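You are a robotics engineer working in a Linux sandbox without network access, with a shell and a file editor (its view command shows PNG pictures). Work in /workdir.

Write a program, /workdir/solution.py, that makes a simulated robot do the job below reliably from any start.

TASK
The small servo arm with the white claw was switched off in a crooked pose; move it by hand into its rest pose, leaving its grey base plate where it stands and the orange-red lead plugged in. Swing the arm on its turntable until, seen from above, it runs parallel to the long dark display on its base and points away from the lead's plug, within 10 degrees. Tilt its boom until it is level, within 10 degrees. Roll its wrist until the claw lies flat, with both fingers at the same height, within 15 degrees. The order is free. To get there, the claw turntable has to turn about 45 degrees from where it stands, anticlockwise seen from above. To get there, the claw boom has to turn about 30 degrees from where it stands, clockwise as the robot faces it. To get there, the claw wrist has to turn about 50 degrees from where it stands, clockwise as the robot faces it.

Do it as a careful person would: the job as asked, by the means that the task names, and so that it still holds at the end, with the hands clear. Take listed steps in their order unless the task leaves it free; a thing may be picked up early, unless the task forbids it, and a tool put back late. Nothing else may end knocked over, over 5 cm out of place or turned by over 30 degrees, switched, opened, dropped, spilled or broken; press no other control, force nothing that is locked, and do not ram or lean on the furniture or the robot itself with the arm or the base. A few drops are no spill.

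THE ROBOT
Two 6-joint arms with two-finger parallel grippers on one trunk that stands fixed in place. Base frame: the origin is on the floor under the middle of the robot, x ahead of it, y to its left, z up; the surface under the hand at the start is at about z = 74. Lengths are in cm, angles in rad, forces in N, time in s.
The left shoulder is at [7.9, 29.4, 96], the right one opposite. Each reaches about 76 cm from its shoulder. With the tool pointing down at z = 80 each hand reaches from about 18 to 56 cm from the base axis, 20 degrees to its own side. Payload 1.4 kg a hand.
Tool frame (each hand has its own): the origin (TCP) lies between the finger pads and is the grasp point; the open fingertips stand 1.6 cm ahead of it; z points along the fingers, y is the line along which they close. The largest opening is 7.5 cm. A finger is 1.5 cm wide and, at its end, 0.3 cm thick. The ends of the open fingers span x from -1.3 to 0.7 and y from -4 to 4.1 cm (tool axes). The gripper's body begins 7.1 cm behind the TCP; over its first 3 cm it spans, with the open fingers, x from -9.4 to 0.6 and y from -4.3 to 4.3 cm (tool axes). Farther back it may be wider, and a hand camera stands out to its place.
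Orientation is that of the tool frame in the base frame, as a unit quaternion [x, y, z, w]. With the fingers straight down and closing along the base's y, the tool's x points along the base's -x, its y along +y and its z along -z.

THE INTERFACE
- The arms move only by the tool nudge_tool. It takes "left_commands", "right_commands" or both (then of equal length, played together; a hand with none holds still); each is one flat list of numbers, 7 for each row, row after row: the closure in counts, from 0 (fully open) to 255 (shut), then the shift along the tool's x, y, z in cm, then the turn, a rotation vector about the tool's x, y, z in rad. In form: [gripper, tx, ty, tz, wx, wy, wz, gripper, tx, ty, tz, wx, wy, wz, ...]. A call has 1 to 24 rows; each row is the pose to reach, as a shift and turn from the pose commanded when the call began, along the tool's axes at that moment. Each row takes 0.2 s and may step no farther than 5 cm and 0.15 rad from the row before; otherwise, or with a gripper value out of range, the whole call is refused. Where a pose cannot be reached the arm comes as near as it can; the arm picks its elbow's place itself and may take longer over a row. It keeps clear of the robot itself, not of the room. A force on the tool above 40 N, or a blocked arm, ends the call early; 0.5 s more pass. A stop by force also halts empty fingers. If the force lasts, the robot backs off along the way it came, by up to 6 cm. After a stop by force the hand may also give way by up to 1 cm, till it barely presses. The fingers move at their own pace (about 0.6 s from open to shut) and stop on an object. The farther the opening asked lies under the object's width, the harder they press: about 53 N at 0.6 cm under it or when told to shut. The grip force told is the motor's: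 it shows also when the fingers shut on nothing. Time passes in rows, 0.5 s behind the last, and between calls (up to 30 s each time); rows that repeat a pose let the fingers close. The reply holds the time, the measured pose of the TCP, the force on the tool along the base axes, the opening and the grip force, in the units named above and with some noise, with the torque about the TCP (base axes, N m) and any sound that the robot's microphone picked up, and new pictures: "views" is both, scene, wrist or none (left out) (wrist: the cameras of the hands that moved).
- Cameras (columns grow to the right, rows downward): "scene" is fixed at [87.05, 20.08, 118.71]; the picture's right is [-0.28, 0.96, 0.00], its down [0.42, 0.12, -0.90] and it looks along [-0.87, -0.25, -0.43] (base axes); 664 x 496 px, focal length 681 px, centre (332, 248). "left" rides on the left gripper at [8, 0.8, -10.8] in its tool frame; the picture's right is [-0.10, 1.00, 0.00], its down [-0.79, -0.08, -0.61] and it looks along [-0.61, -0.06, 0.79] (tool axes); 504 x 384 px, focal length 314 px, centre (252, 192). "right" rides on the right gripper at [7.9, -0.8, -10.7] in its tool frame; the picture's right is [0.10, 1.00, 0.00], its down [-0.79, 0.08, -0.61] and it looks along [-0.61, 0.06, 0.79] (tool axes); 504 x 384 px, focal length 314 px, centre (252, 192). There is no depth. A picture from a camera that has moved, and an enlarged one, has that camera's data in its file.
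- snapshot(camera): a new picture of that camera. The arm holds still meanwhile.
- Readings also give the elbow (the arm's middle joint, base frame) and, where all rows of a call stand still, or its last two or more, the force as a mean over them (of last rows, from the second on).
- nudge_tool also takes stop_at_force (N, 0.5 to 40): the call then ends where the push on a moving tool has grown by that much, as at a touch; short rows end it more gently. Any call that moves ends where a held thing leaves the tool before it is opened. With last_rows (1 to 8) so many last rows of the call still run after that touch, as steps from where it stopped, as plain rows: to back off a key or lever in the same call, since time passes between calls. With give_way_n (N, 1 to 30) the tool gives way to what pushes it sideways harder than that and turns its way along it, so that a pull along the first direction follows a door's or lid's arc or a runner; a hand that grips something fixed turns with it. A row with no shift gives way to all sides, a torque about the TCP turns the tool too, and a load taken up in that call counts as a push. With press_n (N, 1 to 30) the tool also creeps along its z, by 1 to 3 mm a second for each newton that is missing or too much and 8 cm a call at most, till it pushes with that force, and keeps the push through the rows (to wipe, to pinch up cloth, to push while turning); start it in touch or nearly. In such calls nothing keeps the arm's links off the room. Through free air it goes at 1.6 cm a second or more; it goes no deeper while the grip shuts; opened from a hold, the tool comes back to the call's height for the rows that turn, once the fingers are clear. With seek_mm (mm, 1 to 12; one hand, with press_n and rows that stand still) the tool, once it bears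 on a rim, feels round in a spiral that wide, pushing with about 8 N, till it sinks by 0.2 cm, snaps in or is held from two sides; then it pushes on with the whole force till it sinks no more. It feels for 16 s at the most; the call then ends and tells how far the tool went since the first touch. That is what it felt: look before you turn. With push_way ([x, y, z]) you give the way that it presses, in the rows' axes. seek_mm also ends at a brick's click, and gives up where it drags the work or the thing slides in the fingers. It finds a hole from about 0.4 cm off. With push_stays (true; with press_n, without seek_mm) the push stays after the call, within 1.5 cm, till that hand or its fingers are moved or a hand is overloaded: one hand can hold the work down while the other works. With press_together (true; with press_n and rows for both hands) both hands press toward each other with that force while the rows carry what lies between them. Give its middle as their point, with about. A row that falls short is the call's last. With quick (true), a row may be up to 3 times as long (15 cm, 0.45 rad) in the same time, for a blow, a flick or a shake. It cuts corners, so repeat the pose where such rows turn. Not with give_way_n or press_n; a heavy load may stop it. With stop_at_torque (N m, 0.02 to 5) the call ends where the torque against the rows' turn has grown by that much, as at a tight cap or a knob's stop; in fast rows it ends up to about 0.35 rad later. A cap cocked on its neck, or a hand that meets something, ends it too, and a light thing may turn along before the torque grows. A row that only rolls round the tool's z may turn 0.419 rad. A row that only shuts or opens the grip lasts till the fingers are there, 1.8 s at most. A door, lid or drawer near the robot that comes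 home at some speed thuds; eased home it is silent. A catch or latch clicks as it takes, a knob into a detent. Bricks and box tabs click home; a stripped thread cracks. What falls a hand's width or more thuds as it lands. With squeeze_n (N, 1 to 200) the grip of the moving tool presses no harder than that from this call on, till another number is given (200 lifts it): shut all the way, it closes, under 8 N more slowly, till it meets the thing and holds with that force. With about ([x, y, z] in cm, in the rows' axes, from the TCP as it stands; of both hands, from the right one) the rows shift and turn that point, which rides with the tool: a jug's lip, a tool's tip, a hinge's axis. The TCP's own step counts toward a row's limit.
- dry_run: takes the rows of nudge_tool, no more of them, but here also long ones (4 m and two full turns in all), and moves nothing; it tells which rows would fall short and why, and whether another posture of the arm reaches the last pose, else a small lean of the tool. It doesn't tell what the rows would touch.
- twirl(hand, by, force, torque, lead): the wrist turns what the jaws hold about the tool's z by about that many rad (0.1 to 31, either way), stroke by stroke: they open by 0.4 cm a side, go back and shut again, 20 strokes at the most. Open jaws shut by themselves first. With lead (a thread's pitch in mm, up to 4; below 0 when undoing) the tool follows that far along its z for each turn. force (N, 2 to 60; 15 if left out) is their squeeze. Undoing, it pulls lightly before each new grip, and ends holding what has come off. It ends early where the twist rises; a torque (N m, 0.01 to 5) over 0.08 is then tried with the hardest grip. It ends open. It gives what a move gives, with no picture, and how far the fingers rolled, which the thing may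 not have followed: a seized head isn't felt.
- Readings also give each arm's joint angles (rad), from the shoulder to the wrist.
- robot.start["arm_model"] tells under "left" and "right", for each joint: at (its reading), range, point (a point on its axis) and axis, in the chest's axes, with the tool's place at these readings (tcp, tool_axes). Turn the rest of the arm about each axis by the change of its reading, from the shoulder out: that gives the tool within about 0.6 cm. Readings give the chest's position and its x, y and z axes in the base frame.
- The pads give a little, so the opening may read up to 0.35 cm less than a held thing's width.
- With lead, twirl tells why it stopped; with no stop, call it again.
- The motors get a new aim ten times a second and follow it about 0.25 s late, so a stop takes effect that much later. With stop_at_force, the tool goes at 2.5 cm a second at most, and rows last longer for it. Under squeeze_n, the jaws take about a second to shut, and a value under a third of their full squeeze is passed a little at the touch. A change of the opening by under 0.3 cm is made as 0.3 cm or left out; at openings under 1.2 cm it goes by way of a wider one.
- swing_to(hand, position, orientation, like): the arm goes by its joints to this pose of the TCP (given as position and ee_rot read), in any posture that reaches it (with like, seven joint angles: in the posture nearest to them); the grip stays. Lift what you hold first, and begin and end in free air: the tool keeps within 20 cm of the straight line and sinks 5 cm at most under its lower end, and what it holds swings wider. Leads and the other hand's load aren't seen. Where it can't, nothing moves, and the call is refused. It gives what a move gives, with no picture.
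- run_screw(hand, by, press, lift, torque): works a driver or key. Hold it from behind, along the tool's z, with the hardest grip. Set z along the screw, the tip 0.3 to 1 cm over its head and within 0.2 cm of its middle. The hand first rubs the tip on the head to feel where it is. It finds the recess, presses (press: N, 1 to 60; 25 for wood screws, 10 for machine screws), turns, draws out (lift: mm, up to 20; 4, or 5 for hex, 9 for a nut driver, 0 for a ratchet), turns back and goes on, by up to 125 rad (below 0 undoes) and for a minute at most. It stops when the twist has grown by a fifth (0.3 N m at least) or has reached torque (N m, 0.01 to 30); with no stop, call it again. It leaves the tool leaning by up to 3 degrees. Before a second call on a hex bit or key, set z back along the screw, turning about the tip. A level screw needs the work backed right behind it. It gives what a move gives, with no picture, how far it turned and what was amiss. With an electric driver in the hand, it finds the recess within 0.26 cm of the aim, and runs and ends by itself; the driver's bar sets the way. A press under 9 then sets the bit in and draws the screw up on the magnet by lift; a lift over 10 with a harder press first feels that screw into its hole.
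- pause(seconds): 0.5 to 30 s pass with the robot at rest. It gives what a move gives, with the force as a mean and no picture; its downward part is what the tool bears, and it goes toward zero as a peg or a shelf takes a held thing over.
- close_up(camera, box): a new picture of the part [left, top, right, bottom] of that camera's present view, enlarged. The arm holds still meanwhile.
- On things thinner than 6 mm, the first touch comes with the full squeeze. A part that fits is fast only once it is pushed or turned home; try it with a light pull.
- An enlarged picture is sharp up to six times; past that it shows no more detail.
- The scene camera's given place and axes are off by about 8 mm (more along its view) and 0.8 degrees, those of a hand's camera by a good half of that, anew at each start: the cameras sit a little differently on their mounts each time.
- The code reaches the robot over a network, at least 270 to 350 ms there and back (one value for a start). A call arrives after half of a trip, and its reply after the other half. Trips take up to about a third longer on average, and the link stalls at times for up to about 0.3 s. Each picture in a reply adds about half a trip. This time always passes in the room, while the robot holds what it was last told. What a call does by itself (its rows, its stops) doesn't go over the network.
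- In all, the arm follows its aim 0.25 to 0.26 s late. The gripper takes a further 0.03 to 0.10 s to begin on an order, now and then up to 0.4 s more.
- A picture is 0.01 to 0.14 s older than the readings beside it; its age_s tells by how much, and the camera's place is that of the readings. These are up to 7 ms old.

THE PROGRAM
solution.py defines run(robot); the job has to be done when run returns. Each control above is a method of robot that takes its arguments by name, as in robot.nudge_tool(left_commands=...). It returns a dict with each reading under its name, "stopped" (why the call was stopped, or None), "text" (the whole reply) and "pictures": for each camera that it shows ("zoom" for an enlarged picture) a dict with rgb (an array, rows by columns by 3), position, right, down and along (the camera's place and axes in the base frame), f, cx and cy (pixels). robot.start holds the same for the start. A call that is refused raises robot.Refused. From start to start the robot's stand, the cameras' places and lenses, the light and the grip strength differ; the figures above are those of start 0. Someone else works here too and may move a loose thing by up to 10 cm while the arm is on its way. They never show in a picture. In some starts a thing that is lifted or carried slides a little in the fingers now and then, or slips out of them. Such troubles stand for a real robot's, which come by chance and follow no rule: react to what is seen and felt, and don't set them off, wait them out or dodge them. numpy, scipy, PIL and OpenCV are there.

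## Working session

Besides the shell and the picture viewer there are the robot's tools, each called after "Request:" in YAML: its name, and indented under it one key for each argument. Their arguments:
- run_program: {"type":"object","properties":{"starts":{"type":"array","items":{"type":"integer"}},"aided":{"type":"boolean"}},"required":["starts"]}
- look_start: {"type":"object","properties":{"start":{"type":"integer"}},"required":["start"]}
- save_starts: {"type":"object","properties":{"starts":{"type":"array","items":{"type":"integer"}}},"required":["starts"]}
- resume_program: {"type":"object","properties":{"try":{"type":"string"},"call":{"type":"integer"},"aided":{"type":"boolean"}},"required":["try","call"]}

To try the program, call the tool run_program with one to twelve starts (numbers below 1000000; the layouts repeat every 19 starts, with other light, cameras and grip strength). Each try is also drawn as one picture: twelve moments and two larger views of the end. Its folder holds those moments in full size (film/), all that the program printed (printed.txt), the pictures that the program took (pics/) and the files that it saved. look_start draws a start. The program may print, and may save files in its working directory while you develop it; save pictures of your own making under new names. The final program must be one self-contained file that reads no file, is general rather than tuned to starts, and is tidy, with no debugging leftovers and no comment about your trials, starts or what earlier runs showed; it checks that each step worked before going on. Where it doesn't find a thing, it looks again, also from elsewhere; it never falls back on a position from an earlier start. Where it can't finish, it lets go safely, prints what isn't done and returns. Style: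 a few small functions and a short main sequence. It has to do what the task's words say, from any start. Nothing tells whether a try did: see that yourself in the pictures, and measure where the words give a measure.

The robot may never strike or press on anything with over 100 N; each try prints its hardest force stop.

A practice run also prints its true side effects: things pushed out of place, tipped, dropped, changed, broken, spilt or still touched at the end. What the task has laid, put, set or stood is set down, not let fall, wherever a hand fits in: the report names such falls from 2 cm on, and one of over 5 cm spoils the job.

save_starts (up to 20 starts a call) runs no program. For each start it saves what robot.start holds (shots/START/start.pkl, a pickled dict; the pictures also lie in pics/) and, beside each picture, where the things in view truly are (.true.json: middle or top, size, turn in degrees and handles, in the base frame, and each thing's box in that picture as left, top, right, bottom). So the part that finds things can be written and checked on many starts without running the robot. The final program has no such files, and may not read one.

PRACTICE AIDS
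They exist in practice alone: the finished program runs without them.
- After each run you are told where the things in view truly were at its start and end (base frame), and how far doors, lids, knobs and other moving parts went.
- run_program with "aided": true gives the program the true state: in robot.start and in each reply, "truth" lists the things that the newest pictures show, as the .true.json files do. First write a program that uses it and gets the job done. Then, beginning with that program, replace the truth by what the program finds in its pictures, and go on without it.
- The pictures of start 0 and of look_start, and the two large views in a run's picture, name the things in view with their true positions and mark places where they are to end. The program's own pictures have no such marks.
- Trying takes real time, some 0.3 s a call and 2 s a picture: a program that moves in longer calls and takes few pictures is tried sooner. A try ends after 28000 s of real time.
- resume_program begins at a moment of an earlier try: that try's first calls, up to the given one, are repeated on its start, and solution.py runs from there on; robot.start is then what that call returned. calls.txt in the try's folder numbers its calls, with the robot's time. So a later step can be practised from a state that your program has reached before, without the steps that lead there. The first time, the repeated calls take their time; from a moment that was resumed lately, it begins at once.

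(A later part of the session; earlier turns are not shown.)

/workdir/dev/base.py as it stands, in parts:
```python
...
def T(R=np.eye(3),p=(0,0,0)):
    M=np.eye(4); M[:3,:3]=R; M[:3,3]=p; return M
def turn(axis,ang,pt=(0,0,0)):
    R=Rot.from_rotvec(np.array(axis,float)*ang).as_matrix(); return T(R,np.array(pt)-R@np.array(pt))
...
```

```bash
cd /workdir; cat > dev/model0.py <<'E'
from base import *
import cv2, itertools
# link, u-range, v-range, w-range, tone, name
B=[
(0,-6,6,-5.5,5.5,0.3,0.9,'g','plate'),
(0,-3.8,3.8,-5.15,-3.25,0.9,1.85,'k','display'),
(0,-3.05,1.0,-1,1,0.9,4.6,'b','pan'),
(0,-3.75,1.65,-1,1,3.45,3.7,'b','panear'),
(0,1.1,1.55,-.72,.72,0.9,3.45,'y','st1'),
(0,-3.65,-3.2,-.72,.72,0.9,3.45,'y','st2'),
(0,-5.8,-4.6,1.3,2.9,0.9,1.6,'k','socket'),
(1,-1.5,1.5,-2.2,1.7,5.0,5.2,'k','floor'),
(1,-1.3,1.3,-2.2,-2.0,5.2,10.5,'k','side'),
(1,-1,1,-2.0,1.7,5.55,9.6,'b','tilt'),
(1,-1,1,0.55,0.8,9.6,10.3,'b','tiltear'),
(1,-.72,.72,-2.0,0.55,9.7,10.15,'y','st3'),
(2,-1.1,3.6,2.3,2.5,-1.2,1.2,'k','cheekL'),
(2,-1.1,3.6,-2.5,-2.3,-1.2,1.2,'k','cheekR'),
(2,3.5,3.7,-3.9,2.5,-1.2,1.2,'k','end'),
(2,3.7,7.4,-3.05,1.0,-1,1,'b','roll'),
(2,6.2,6.45,-3.75,1.65,-1,1,'b','rollear'),
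(2,3.7,6.2,1.1,1.55,-.72,.72,'y','st4'),
(2,3.7,6.2,-3.65,-3.2,-.72,.72,'y','st5'),
(3,8.0,11.9,-2.1,2.1,-.8,-.5,'k','palm'),
(3,7.8,8.0,-1.1,1.1,-.8,1.0,'k','flange'),
(3,9.1,11.4,-1.6,-.4,-3.0,-.8,'b','micro'),
]
def links(q):
    A=turn([0,0,1],np.radians(q[0])); Bm=A@T(p=[0,0,8.6])@turn([0,-1,0],np.radians(q[1])); C=Bm@turn([1,0,0],np.radians(q[2]))
    return [np.eye(4),A,Bm,C]
def visible(P,eye,Lk,B):
    ok=np.ones(len(P),bool)
    for b in B:
        M=np.linalg.inv(Lk[b[0]]); lo=np.array(b[1:7:2])+.02; hi=np.array(b[2:7:2])-.02
        p=P@M[:3,:3].T+M[:3,3]; e=M[:3,:3]@eye+M[:3,3]; d=e-p
        t0=(lo-p)/d; t1=(hi-p)/d
        ok&=~(np.maximum(np.minimum(t0,t1).max(1),0)<np.minimum(np.maximum(t0,t1).min(1),1))
    return ok
def overlay(c,C,q,B,sc=1.5,extra=None):
    Lk=links(q); im=(255*(c['rgb'][...,::-1]/255.)**.6).astype(np.uint8); im=cv2.resize(im,None,fx=sc,fy=sc,interpolation=cv2.INTER_CUBIC)
    Ci=np.linalg.inv(C)
    for b in B:
        cs=np.array(list(itertools.product(b[1:3],b[3:5],b[5:7])),float); P=[]
        for i in range(8):
            for k in (1,2,4):
                if not i&k: P.append(np.linspace(cs[i],cs[i|k],int(np.linalg.norm(cs[i]-cs[i|k])/.06)+2))
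        P=np.vstack(P)@Lk[b[0]][:3,:3].T+Lk[b[0]][:3,3]; P=P[visible(P,C[:3,3],Lk,B)]
        p=P@Ci[:3,:3].T+Ci[:3,3]; uv=(p[:,:2]/p[:,2:]*c['f']+[c['cx'],c['cy']])*sc
        for u,v in uv: cv2.circle(im,(int(u),int(v)),0,{'g':(255,0,255),'k':(0,255,0),'b':(255,255,0),'y':(0,0,255),'w':(255,0,255)}[b[7]],-1)
    return im
if __name__=='__main__':
    V=pickle.load(open('/workdir/dev/calib_views.pkl','rb'))
    sel=[tuple(map(int,a.split(','))) for a in sys.argv[1:]]
    ims=[overlay(V[i][0][j],V[i][1],[-45,29.9,50],B,660/V[i][0][j]['rgb'].shape[1]) for i,j in sel]
    ims=[i[:492,:660] for i in ims]
    cv2.imwrite('/workdir/view/a.png',np.vstack([np.hstack(ims[i:i+3]) for i in range(0,len(ims),3)]))
E
cd dev; python3 model0.py 8,1 8,2 9,1 9,2 4,1 4,2 5,2 3,2 1,2
```

```text
(no output)
```

View /workdir/view/a.png

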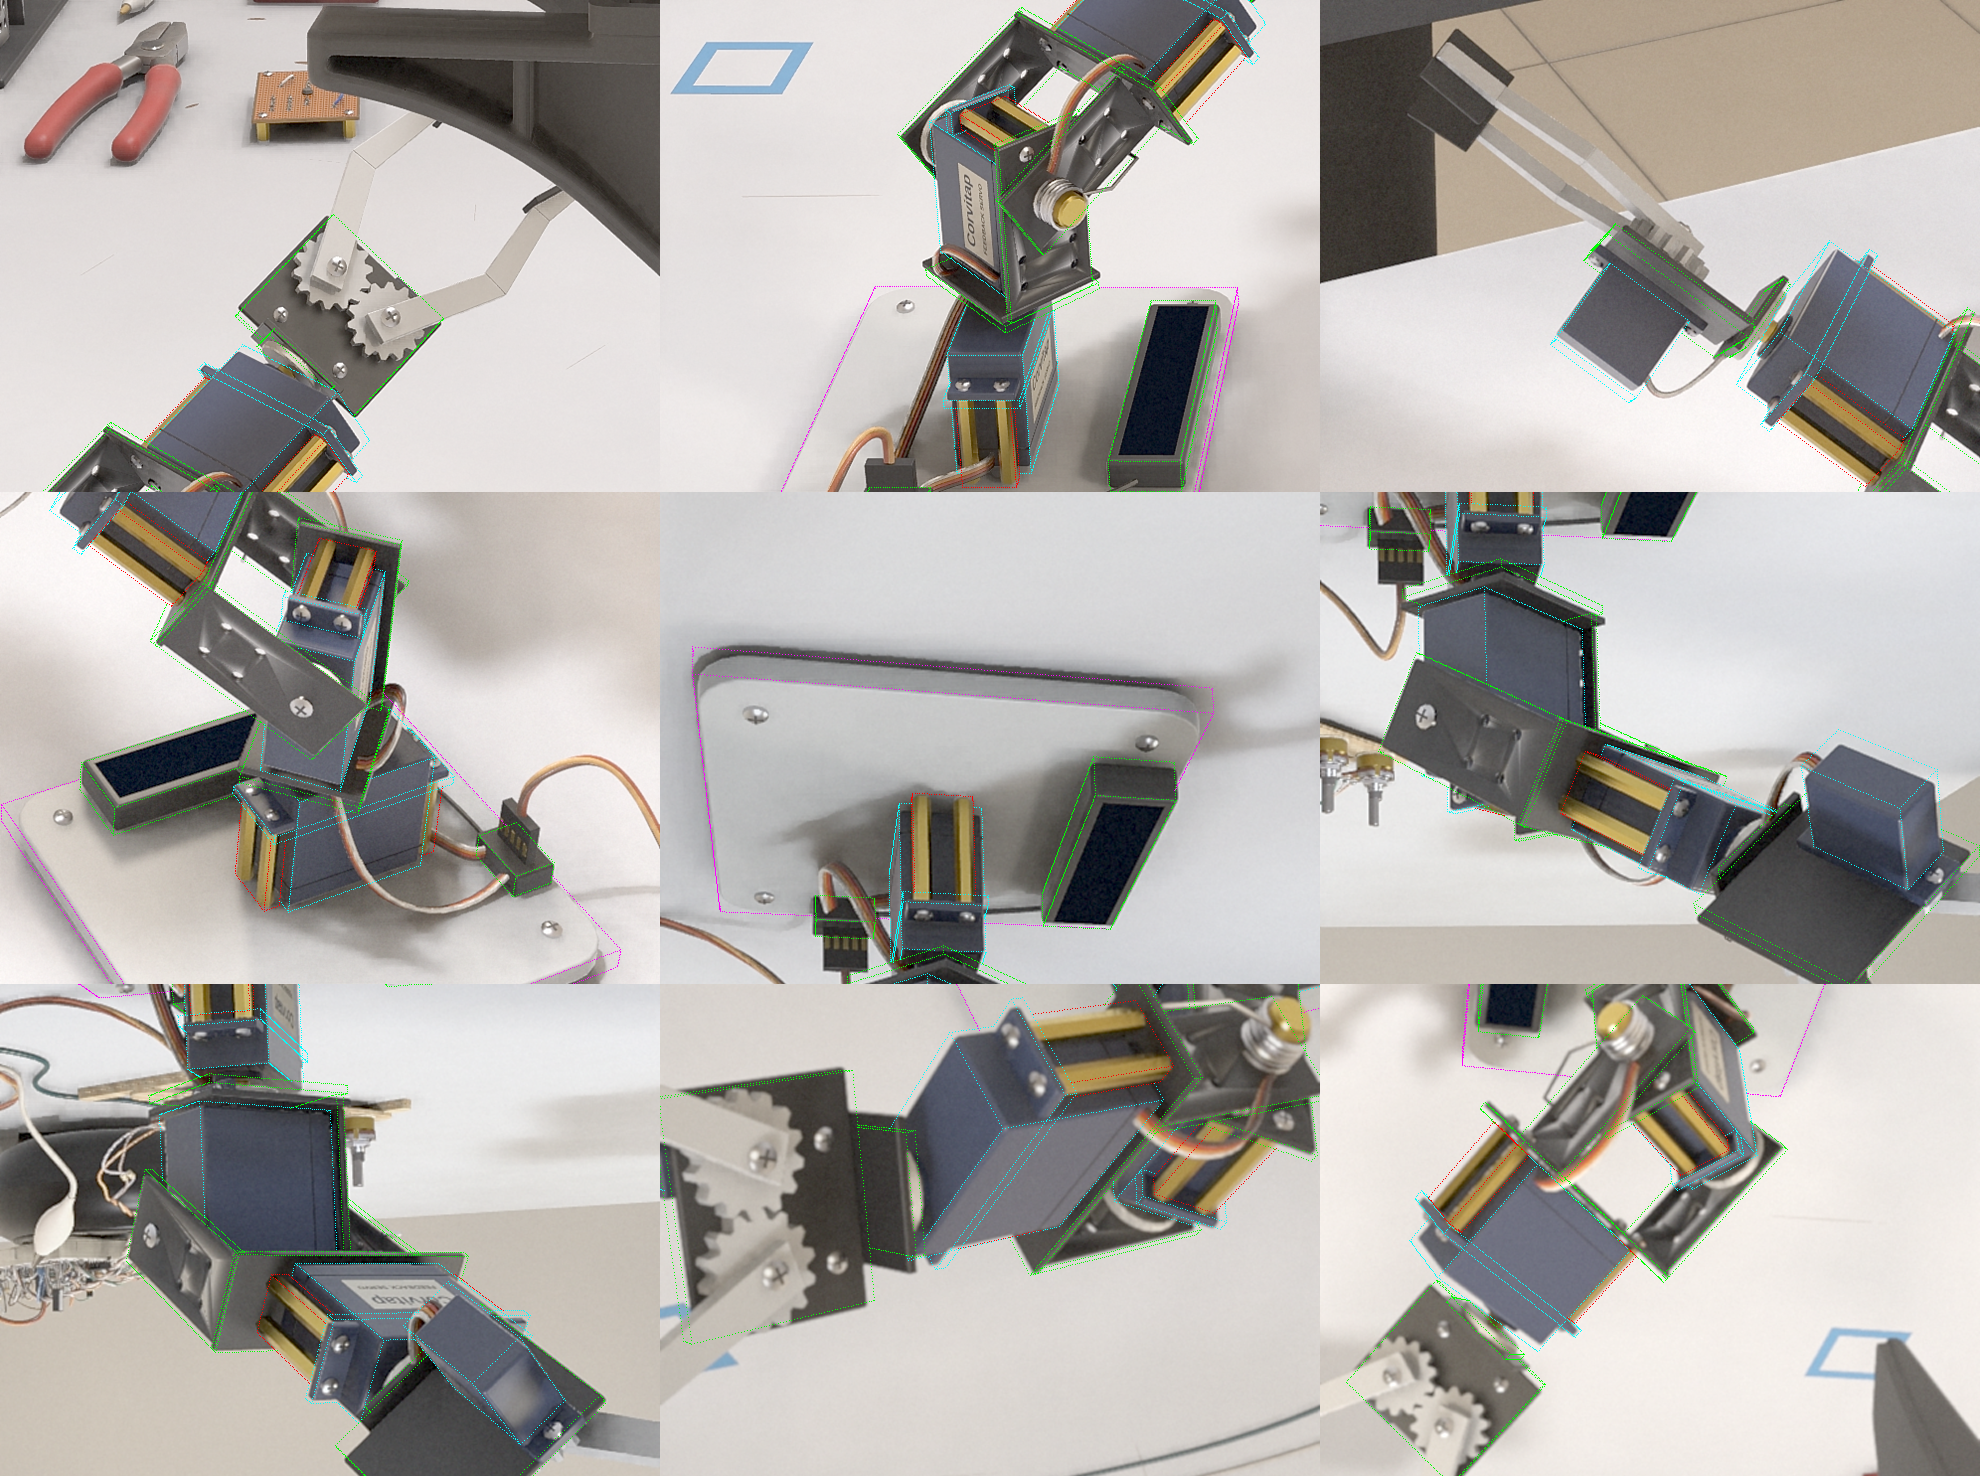

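```bash
cd /workdir/dev; python3 - <<'E'
from model0 import *
V=pickle.load(open('calib_views.pkl','rb')); Lk=links([-45,29.9,50])
def ray(i,j,x,y):
    c=V[i][0][j]; C=np.linalg.inv(Lk[3])@V[i][1]; d=C[:3,:3]@[(x-c['cx'])/c['f'],(y-c['cy'])/c['f'],1]; return C[:3,3],d/np.linalg.norm(d)
def onw(i,j,x,y,w):
    o,d=ray(i,j,x,y); return o+d*(w-o[2])/d[2]
print('scene',[onw(8,1,x-664,y,0.35) for x,y in ((1016,153),(1040,168),(1173,294),(1155,276),(1199,206),(1213,221),(975,280),(1003,293))])
print('v1',[onw(1,3,x-1512,y-384,0.35) for x,y in ((1808,640),(1787,627),(1665,506),(1678,524),(1725,668),(1737,683),(1703,727))])
print('v1 pad',[onw(1,3,x-1512,y-384,0.8) for x,y in ((1722,667),(1690,722))])
def onv(i,j,x,y,p,n):
    o,d=ray(i,j,x,y); return o+d*((p-o)@n)/(d@n)
a=np.radians(17.5)
print('pad finger',[onv(6,3,x-1512,y-768,np.array([16.3,-2.45,0]),np.array([np.sin(a),np.cos(a),0])) for x,y in ((1817,986),(1893,968),(1917,1027),(1838,1044))])
E
```

```text
scene [array([13.25,  2.96,  0.35]), array([13.41,  2.2 ,  0.35]), array([13.42, -2.83,  0.35]), array([13.44, -2.13,  0.35]), array([15.81, -1.71,  0.35]), array([15.78, -2.28,  0.35]), array([9.85, 1.36, 0.35]), array([10.12,  0.58,  0.35])]
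v1 [array([13.25,  3.02,  0.35]), array([13.41,  2.31,  0.35]), array([13.39, -2.83,  0.35]), array([13.5 , -2.17,  0.35]), array([15.68,  1.78,  0.35]), array([15.75,  2.35,  0.35]), array([17.51,  2.5 ,  0.35])]
v1 pad [array([15.54,  1.76,  0.8 ]), array([17.48,  2.17,  0.8 ])]
pad finger [array([15.33, -2.15, -0.36]), array([17.03, -2.68, -0.32]), array([17.03, -2.68,  1.11]), array([15.25, -2.12,  1.11])]
```

```bash
cd /workdir/dev; cat > core.py <<'E'
import itertools
import cv2
import numpy as np
from scipy.spatial.transform import Rotation
X, Y, Z = np.eye(3)
DARK, BRIGHT, VAGUE = -1, 1, 0
BOOM_HEIGHT = 8.6

def pose(rotation=np.eye(3), place=(0, 0, 0)):
    m = np.eye(4); m[:3, :3], m[:3, 3] = rotation, place
    return m
def turn(axis, degrees):
    return pose(Rotation.from_rotvec(axis * np.radians(degrees)).as_matrix())
def shift(*place):
    return pose(place=place)
def from_twist(t):
    return pose(Rotation.from_rotvec(t[3:], degrees=True).as_matrix(), t[:3])
def to_twist(m):
    return np.r_[m[:3, 3], Rotation.from_matrix(m[:3, :3]).as_rotvec(degrees=True)]
def apply(m, points):
    return np.einsum('...ij,...j->...i', m[..., :3, :3], points) + m[..., :3, 3]
inv=np.linalg.inv

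def link_frames(joints):
    table = turn(Z, joints[0])
    boom = table @ shift(0, 0, BOOM_HEIGHT) @ turn(-Y, joints[1])
    return np.array([np.eye(4), table, boom, boom @ turn(X, joints[2])])

def project(picture, points):
    return points[..., :2] / points[..., 2:] * picture['f'] + [picture['cx'] - 0.5, picture['cy'] - 0.5]

def camera_pose(picture):
    axes = np.column_stack([picture[k] for k in ('right', 'down', 'along')])
    return pose(Rotation.from_matrix(axes).as_matrix(), picture['position'])

class Model:
    def __init__(s, parts):
        s.link = np.array([p[0] for p in parts]); s.tone = np.array([p[4] for p in parts])
        s.box = np.array([shift(*p[1]) @ turn(Z, p[3]) for p in parts]); s.half = np.array([p[2] for p in parts]) / 2
        rows=[]
        for i, half in enumerate(s.half):
            for axis in range(3):
                n = int(2*half[axis] / 0.25)
                for signs in itertools.product((-1, 1), repeat=2):
                    for k in range(n):
                        rows.append([i, axis, *np.insert(np.array(signs, float), axis, (2*k+1)/n-1)])
        rows=np.array(rows); s.part=rows[:,0].astype(int); s.unit=rows[:,2:]; s.axis=rows[:,1].astype(int)
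        s.points = apply(s.box[s.part], s.unit*s.half[s.part]); s.tangent = s.box[s.part, :3, s.axis]

    def cast(s, boxes, rays):
        back = inv(boxes)
        d = np.einsum('bij,nj->ibn', back[:, :3, :3], rays) + 1e-12
        o, half = back[:, :3, 3].T[..., None], s.half.T[..., None]
        a, b = (-half - o) / d, (half - o) / d
        near, far = np.minimum(a, b).max(0), np.maximum(a, b).min(0)
        near[near > far] = np.inf
        depth = near.min(0)
        return np.where(np.isinf(depth), BRIGHT, s.tone[near.argmin(0)]), depth

    def outline(s, view, joints, gap=0.12):
        frames = view @ link_frames(joints)
        f = frames[s.link[s.part]]
        p = apply(f, s.points); t = np.einsum('nij,nj->ni', f[:, :3, :3], s.tangent)
        side = np.cross(p, t); length = np.linalg.norm(side, axis=1) ; side /= length[:, None]
        boxes = frames[s.link] @ s.box
        _, d0 = s.cast(boxes, p)
        idx = np.flatnonzero((d0 > 1 - 0.003) & (length > 0.3*np.linalg.norm(p,axis=1)))
        p, side = p[idx], side[idx]
        _, da = s.cast(boxes, p + 0.01 * side); _, db = s.cast(boxes, p - 0.01 * side)
        a, _ = s.cast(boxes, p + gap * side); b, _ = s.cast(boxes, p - gap * side)
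        a1, _ = s.cast(boxes, p + .01 * side); b1, _ = s.cast(boxes, p - .01 * side)
        keep = (a * b == -1) & (a==a1) & (b==b1)
        normal = side[:, :2] * a[:, None]
        return idx[keep], (normal / (np.linalg.norm(normal, axis=1, keepdims=True)+1e-9))[keep]

def find_edges(grey, pixels, normals, reach):
    steps = np.linspace(-2.5, 2.5, 21) * reach
    at = (pixels[:, None] + steps[:, None] * normals[:, None]).astype(np.float32)
    level = cv2.remap(cv2.GaussianBlur(grey, (0, 0), max(0.6, reach / 5)), at[..., 0], at[..., 1], cv2.INTER_LINEAR, borderValue=np.nan)
    rise = np.nan_to_num((level[:, 2:] - level[:, :-2]) / (level[:, 2:] + level[:, :-2] + 60))
    vote = np.maximum(rise, 0) ** 2 * np.exp(-0.5 * (steps[1:-1] / reach) ** 2)
    total = vote.sum(1)
    return vote @ steps[1:-1] / (total + 1e-9), total / (total + 0.01)

def grey_of(picture):
    return picture['rgb'][..., :2].mean(2).astype(np.float32)
E
cat > refine.py <<'E'
from core import *
import pickle, sys
np.set_printoptions(precision=2,suppress=True,linewidth=160)
from model0 import B
def initial():
    P=[];N=[]
    def add(b,yaw=0,tone=None):
        lo=np.array(b[1:7:2],float); hi=np.array(b[2:7:2],float)
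        P.append([b[0],(lo+hi)/2,hi-lo,yaw,{'g':BRIGHT,'k':DARK,'b':DARK,'y':BRIGHT,'w':BRIGHT,'v':VAGUE}[b[7]]]); N.append(b[8])
    for b in B:
        if b[8] in('plate',): continue
        if b[7]=='y':
            ax={'st1':1,'st2':1,'st3':0,'st4':2,'st5':2}[b[8]]
            for sg in (-1,1):
                c=list(b); c[1+2*ax]=sg*.5-.22; c[2+2*ax]=sg*.5+.22; c[8]+=str(sg); add(c)
        else: add(b)
    add((0,-5.35,-5.05,1.5,2.7,1.6,2.8,'k','plug'))
    add((3,9.65,11.6,-2.0,2.0,-.5,-.05,'v','gears'))
    for sg in (-1,1):
        P.append([3,np.array([11.7,sg*1.78,.15]),np.array([3.7,.7,.45]),sg*25.4,VAGUE]); N.append('f1')
        P.append([3,np.array([14.55,sg*2.3,.15]),np.array([2.5,.6,.45]),-sg*11.5,VAGUE]); N.append('f2')
        P.append([3,np.array([16.6,sg*2.25,.15]),np.array([1.9,.35,.45]),sg*12,VAGUE]); N.append('f3')
        P.append([3,np.array([16.55,sg*2.0,.15]),np.array([2.0,.2,1.5]),sg*12,DARK]); N.append('pad')
    return P,N
def draw(pic,m,view,q,sc=1.3,gap=.12):
    im=(255*(pic['rgb'][...,::-1]/255.)**.6).astype(np.uint8); im=cv2.resize(im,None,fx=sc,fy=sc,interpolation=cv2.INTER_CUBIC)
    idx,n=m.outline(view,q,gap); uv=project(pic,apply((view@link_frames(q))[m.link[m.part[idx]]],m.points[idx]))
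    for (u,v),l in zip((uv+.5)*sc,m.link[m.part[idx]]): cv2.circle(im,(int(u),int(v)),1,[(0,255,0),(0,0,255),(255,255,0),(255,0,255)][l],-1)
    return im
def refine(P,V,iters=(.25,.2,.15,.1,.1,.08,.06,.06,.05,.05)):
    n=len(P); P0=[[p[0],p[1].copy(),p[2].copy()] for p in P]; dx=np.zeros((n,3,2))
    for reach in iters:
        m=Model(P); NV=len(V); H=np.zeros((6*n+6*NV,)*2); g=np.zeros(len(H)); ee=[]
        for vi,(pics,view,q) in enumerate(V):
            idx,nrm=m.outline(view,q,.08); F=(view@link_frames(q))[m.link[m.part[idx]]]; p=apply(F,m.points[idx])
            for pic in pics:
                sc=pic['f']/np.median(p[:,2]); uv=project(pic,p)
                if sc<25: continue
                off,w=find_edges(grey_of(pic),uv,nrm,max(reach*sc,2)); off/=sc; w=w/(1+(off/reach*2)**2)
                J=np.zeros((len(p),len(H))); e=1e-3
                for a in range(3):
                    d=np.einsum('nij,nj->ni',F[:,:3,:3],m.box[m.part[idx],:3,a]); j=((project(pic,p+e*d)-uv)*nrm).sum(1)/e/sc
                    u=m.unit[idx,a]
                    J[np.arange(len(p)),m.part[idx]*6+a*2]=j*(1-u)/2; J[np.arange(len(p)),m.part[idx]*6+a*2+1]=j*(1+u)/2
                for a in range(6):
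                    J[:,6*n+6*vi+a]=((project(pic,apply(view@from_twist(np.eye(6)[a]*e)@inv(view),p))-uv)*nrm).sum(1)/e/sc
                H+=J.T@(J*w[:,None]); g+=J.T@(w*off); ee.append((w*off**2).sum()/(w.sum()+1e-6))
        k=.4; H[np.arange(6*n),np.arange(6*n)]+=k; g[:6*n]-=k*dx.ravel()
        H[np.arange(6*n,len(H)),np.arange(6*n,len(H))]+=np.tile([3,3,3,.03,.03,.03],NV)
        st=np.linalg.solve(H,g); dx+=st[:6*n].reshape(n,3,2)
        for i,p in enumerate(P):
            p[1]=P0[i][1]+turn(Z,p[3])[:3,:3]@dx[i].mean(1); p[2]=np.maximum(P0[i][2]+dx[i,:,1]-dx[i,:,0],.12)
        for vi in range(NV): V[vi][1]=V[vi][1]@from_twist(st[6*n+6*vi:][:6])
        print(reach,np.sqrt(np.mean(ee)))
def mont(ims,cols,f):
    h=min(i.shape[0] for i in ims); w=min(i.shape[1] for i in ims); ims=[i[:h,:w] for i in ims]
    while len(ims)%cols: ims.append(ims[0]*0)
    cv2.imwrite(f,np.vstack([np.hstack(ims[i:i+cols]) for i in range(0,len(ims),cols)]))
if __name__=='__main__':
    V=[[pics,inv(C),[-45,29.9,50]] for pics,C in pickle.load(open('calib_views.pkl','rb'))]
    P,N=initial(); refine(P,V)
    for p,nm in zip(P,N): print(nm,p[0],np.c_[p[1]-p[2]/2,p[1]+p[2]/2].ravel(),p[3])
    pickle.dump((P,N,V),open('model1.pkl','wb')); m=Model(P)
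    mont([draw(V[i][0][j],m,V[i][1],V[i][2],660/V[i][0][j]['rgb'].shape[1]) for i,j in ((8,0),(9,1),(9,2),(6,2),(7,2),(3,3))],3,'../view/a.png')
E
time python3 refine.py
```

```text
0.25 0.10408776345505279
0.2 0.050791525576439504
0.15 0.03480767783329051
0.1 0.025403916726737027
0.1 0.024182221005112626
0.08 0.02042815337138367
0.06 0.016568002698297873
0.06 0.01605923215690187
0.05 0.014609889065012462
0.05 0.014353447735298232
display 0 [-3.64  3.61 -5.12 -3.45  0.81  1.73] 0
pan 0 [-3.01  1.14 -0.94  0.92  1.    4.56] 0
panear 0 [-3.7   1.63 -0.9   0.9   3.61  3.77] 0
st1-1 0 [ 1.29  1.55 -0.68 -0.34  0.9   3.49] 0
st11 0 [1.25 1.56 0.38 0.72 0.9  3.49] 0
st2-1 0 [-3.61 -3.35 -0.7  -0.35  0.9   3.45] 0
st21 0 [-3.63 -3.2   0.35  0.73  0.9   3.45] 0
socket 0 [-5.8  -4.65  1.22  2.98  0.91  1.54] 0
floor 1 [-1.55  1.52 -2.2   1.63  5.28  5.43] 0
side 1 [-1.28  1.27 -2.19 -2.07  5.27 10.31] 0
tilt 1 [-0.97  0.9  -2.    1.55  5.56  9.52] 0
tiltear 1 [-0.89  0.92  0.62  0.79  9.6  10.22] 0
st3-1 1 [-0.69 -0.46 -2.02  0.6   9.83 10.17] 0
st31 1 [ 0.34  0.68 -2.02  0.59  9.84 10.14] 0
cheekL 2 [-1.08  3.53  2.35  2.47 -1.09  1.03] 0
cheekR 2 [-1.08  3.59 -2.46 -2.34 -1.08  1.05] 0
end 2 [ 3.4   3.54 -3.86  2.45 -1.2   1.14] 0
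roll 2 [ 3.66  7.18 -3.02  1.02 -0.96  0.92] 0
rollear 2 [ 6.25  6.43 -3.66  1.66 -0.91  0.85] 0
st4-1 2 [ 3.71  6.17  1.25  1.54 -0.72 -0.46] 0
st41 2 [3.64 6.18 1.27 1.56 0.33 0.66] 0
st5-1 2 [ 3.62  6.21 -3.61 -3.44 -0.65 -0.34] 0
st51 2 [ 3.62  6.22 -3.52 -3.2   0.27  0.62] 0
palm 3 [ 8.16 11.72 -2.19  2.14 -0.59 -0.47] 0
flange 3 [ 7.92  8.08 -1.36  1.34 -1.02  0.94] 0
micro 3 [ 9.18 11.41 -1.58 -0.45 -2.78 -0.8 ] 0
plug 0 [-5.36 -5.08  1.5   2.7   1.6   2.76] 0
gears 3 [ 9.65 11.6  -2.    2.   -0.5  -0.05] 0
f1 3 [ 9.85 13.55 -2.13 -1.43 -0.08  0.38] -25.4
f2 3 [13.3  15.8  -2.6  -2.   -0.08  0.38] 11.5
f3 3 [15.65 17.55 -2.42 -2.08 -0.08  0.38] -12
pad 3 [15.66 17.49 -2.14 -1.95 -0.48  0.86] -12
f1 3 [ 9.85 13.55  1.43  2.13 -0.08  0.38] 25.4
f2 3 [13.3  15.8   2.    2.6  -0.08  0.38] -11.5
f3 3 [15.65 17.55  2.08  2.42 -0.08  0.38] 12
pad 3 [15.6  17.52  1.86  2.09 -0.51  0.82] 12
real	0m4.667s
user	0m8.058s
sys	0m0.608s
```

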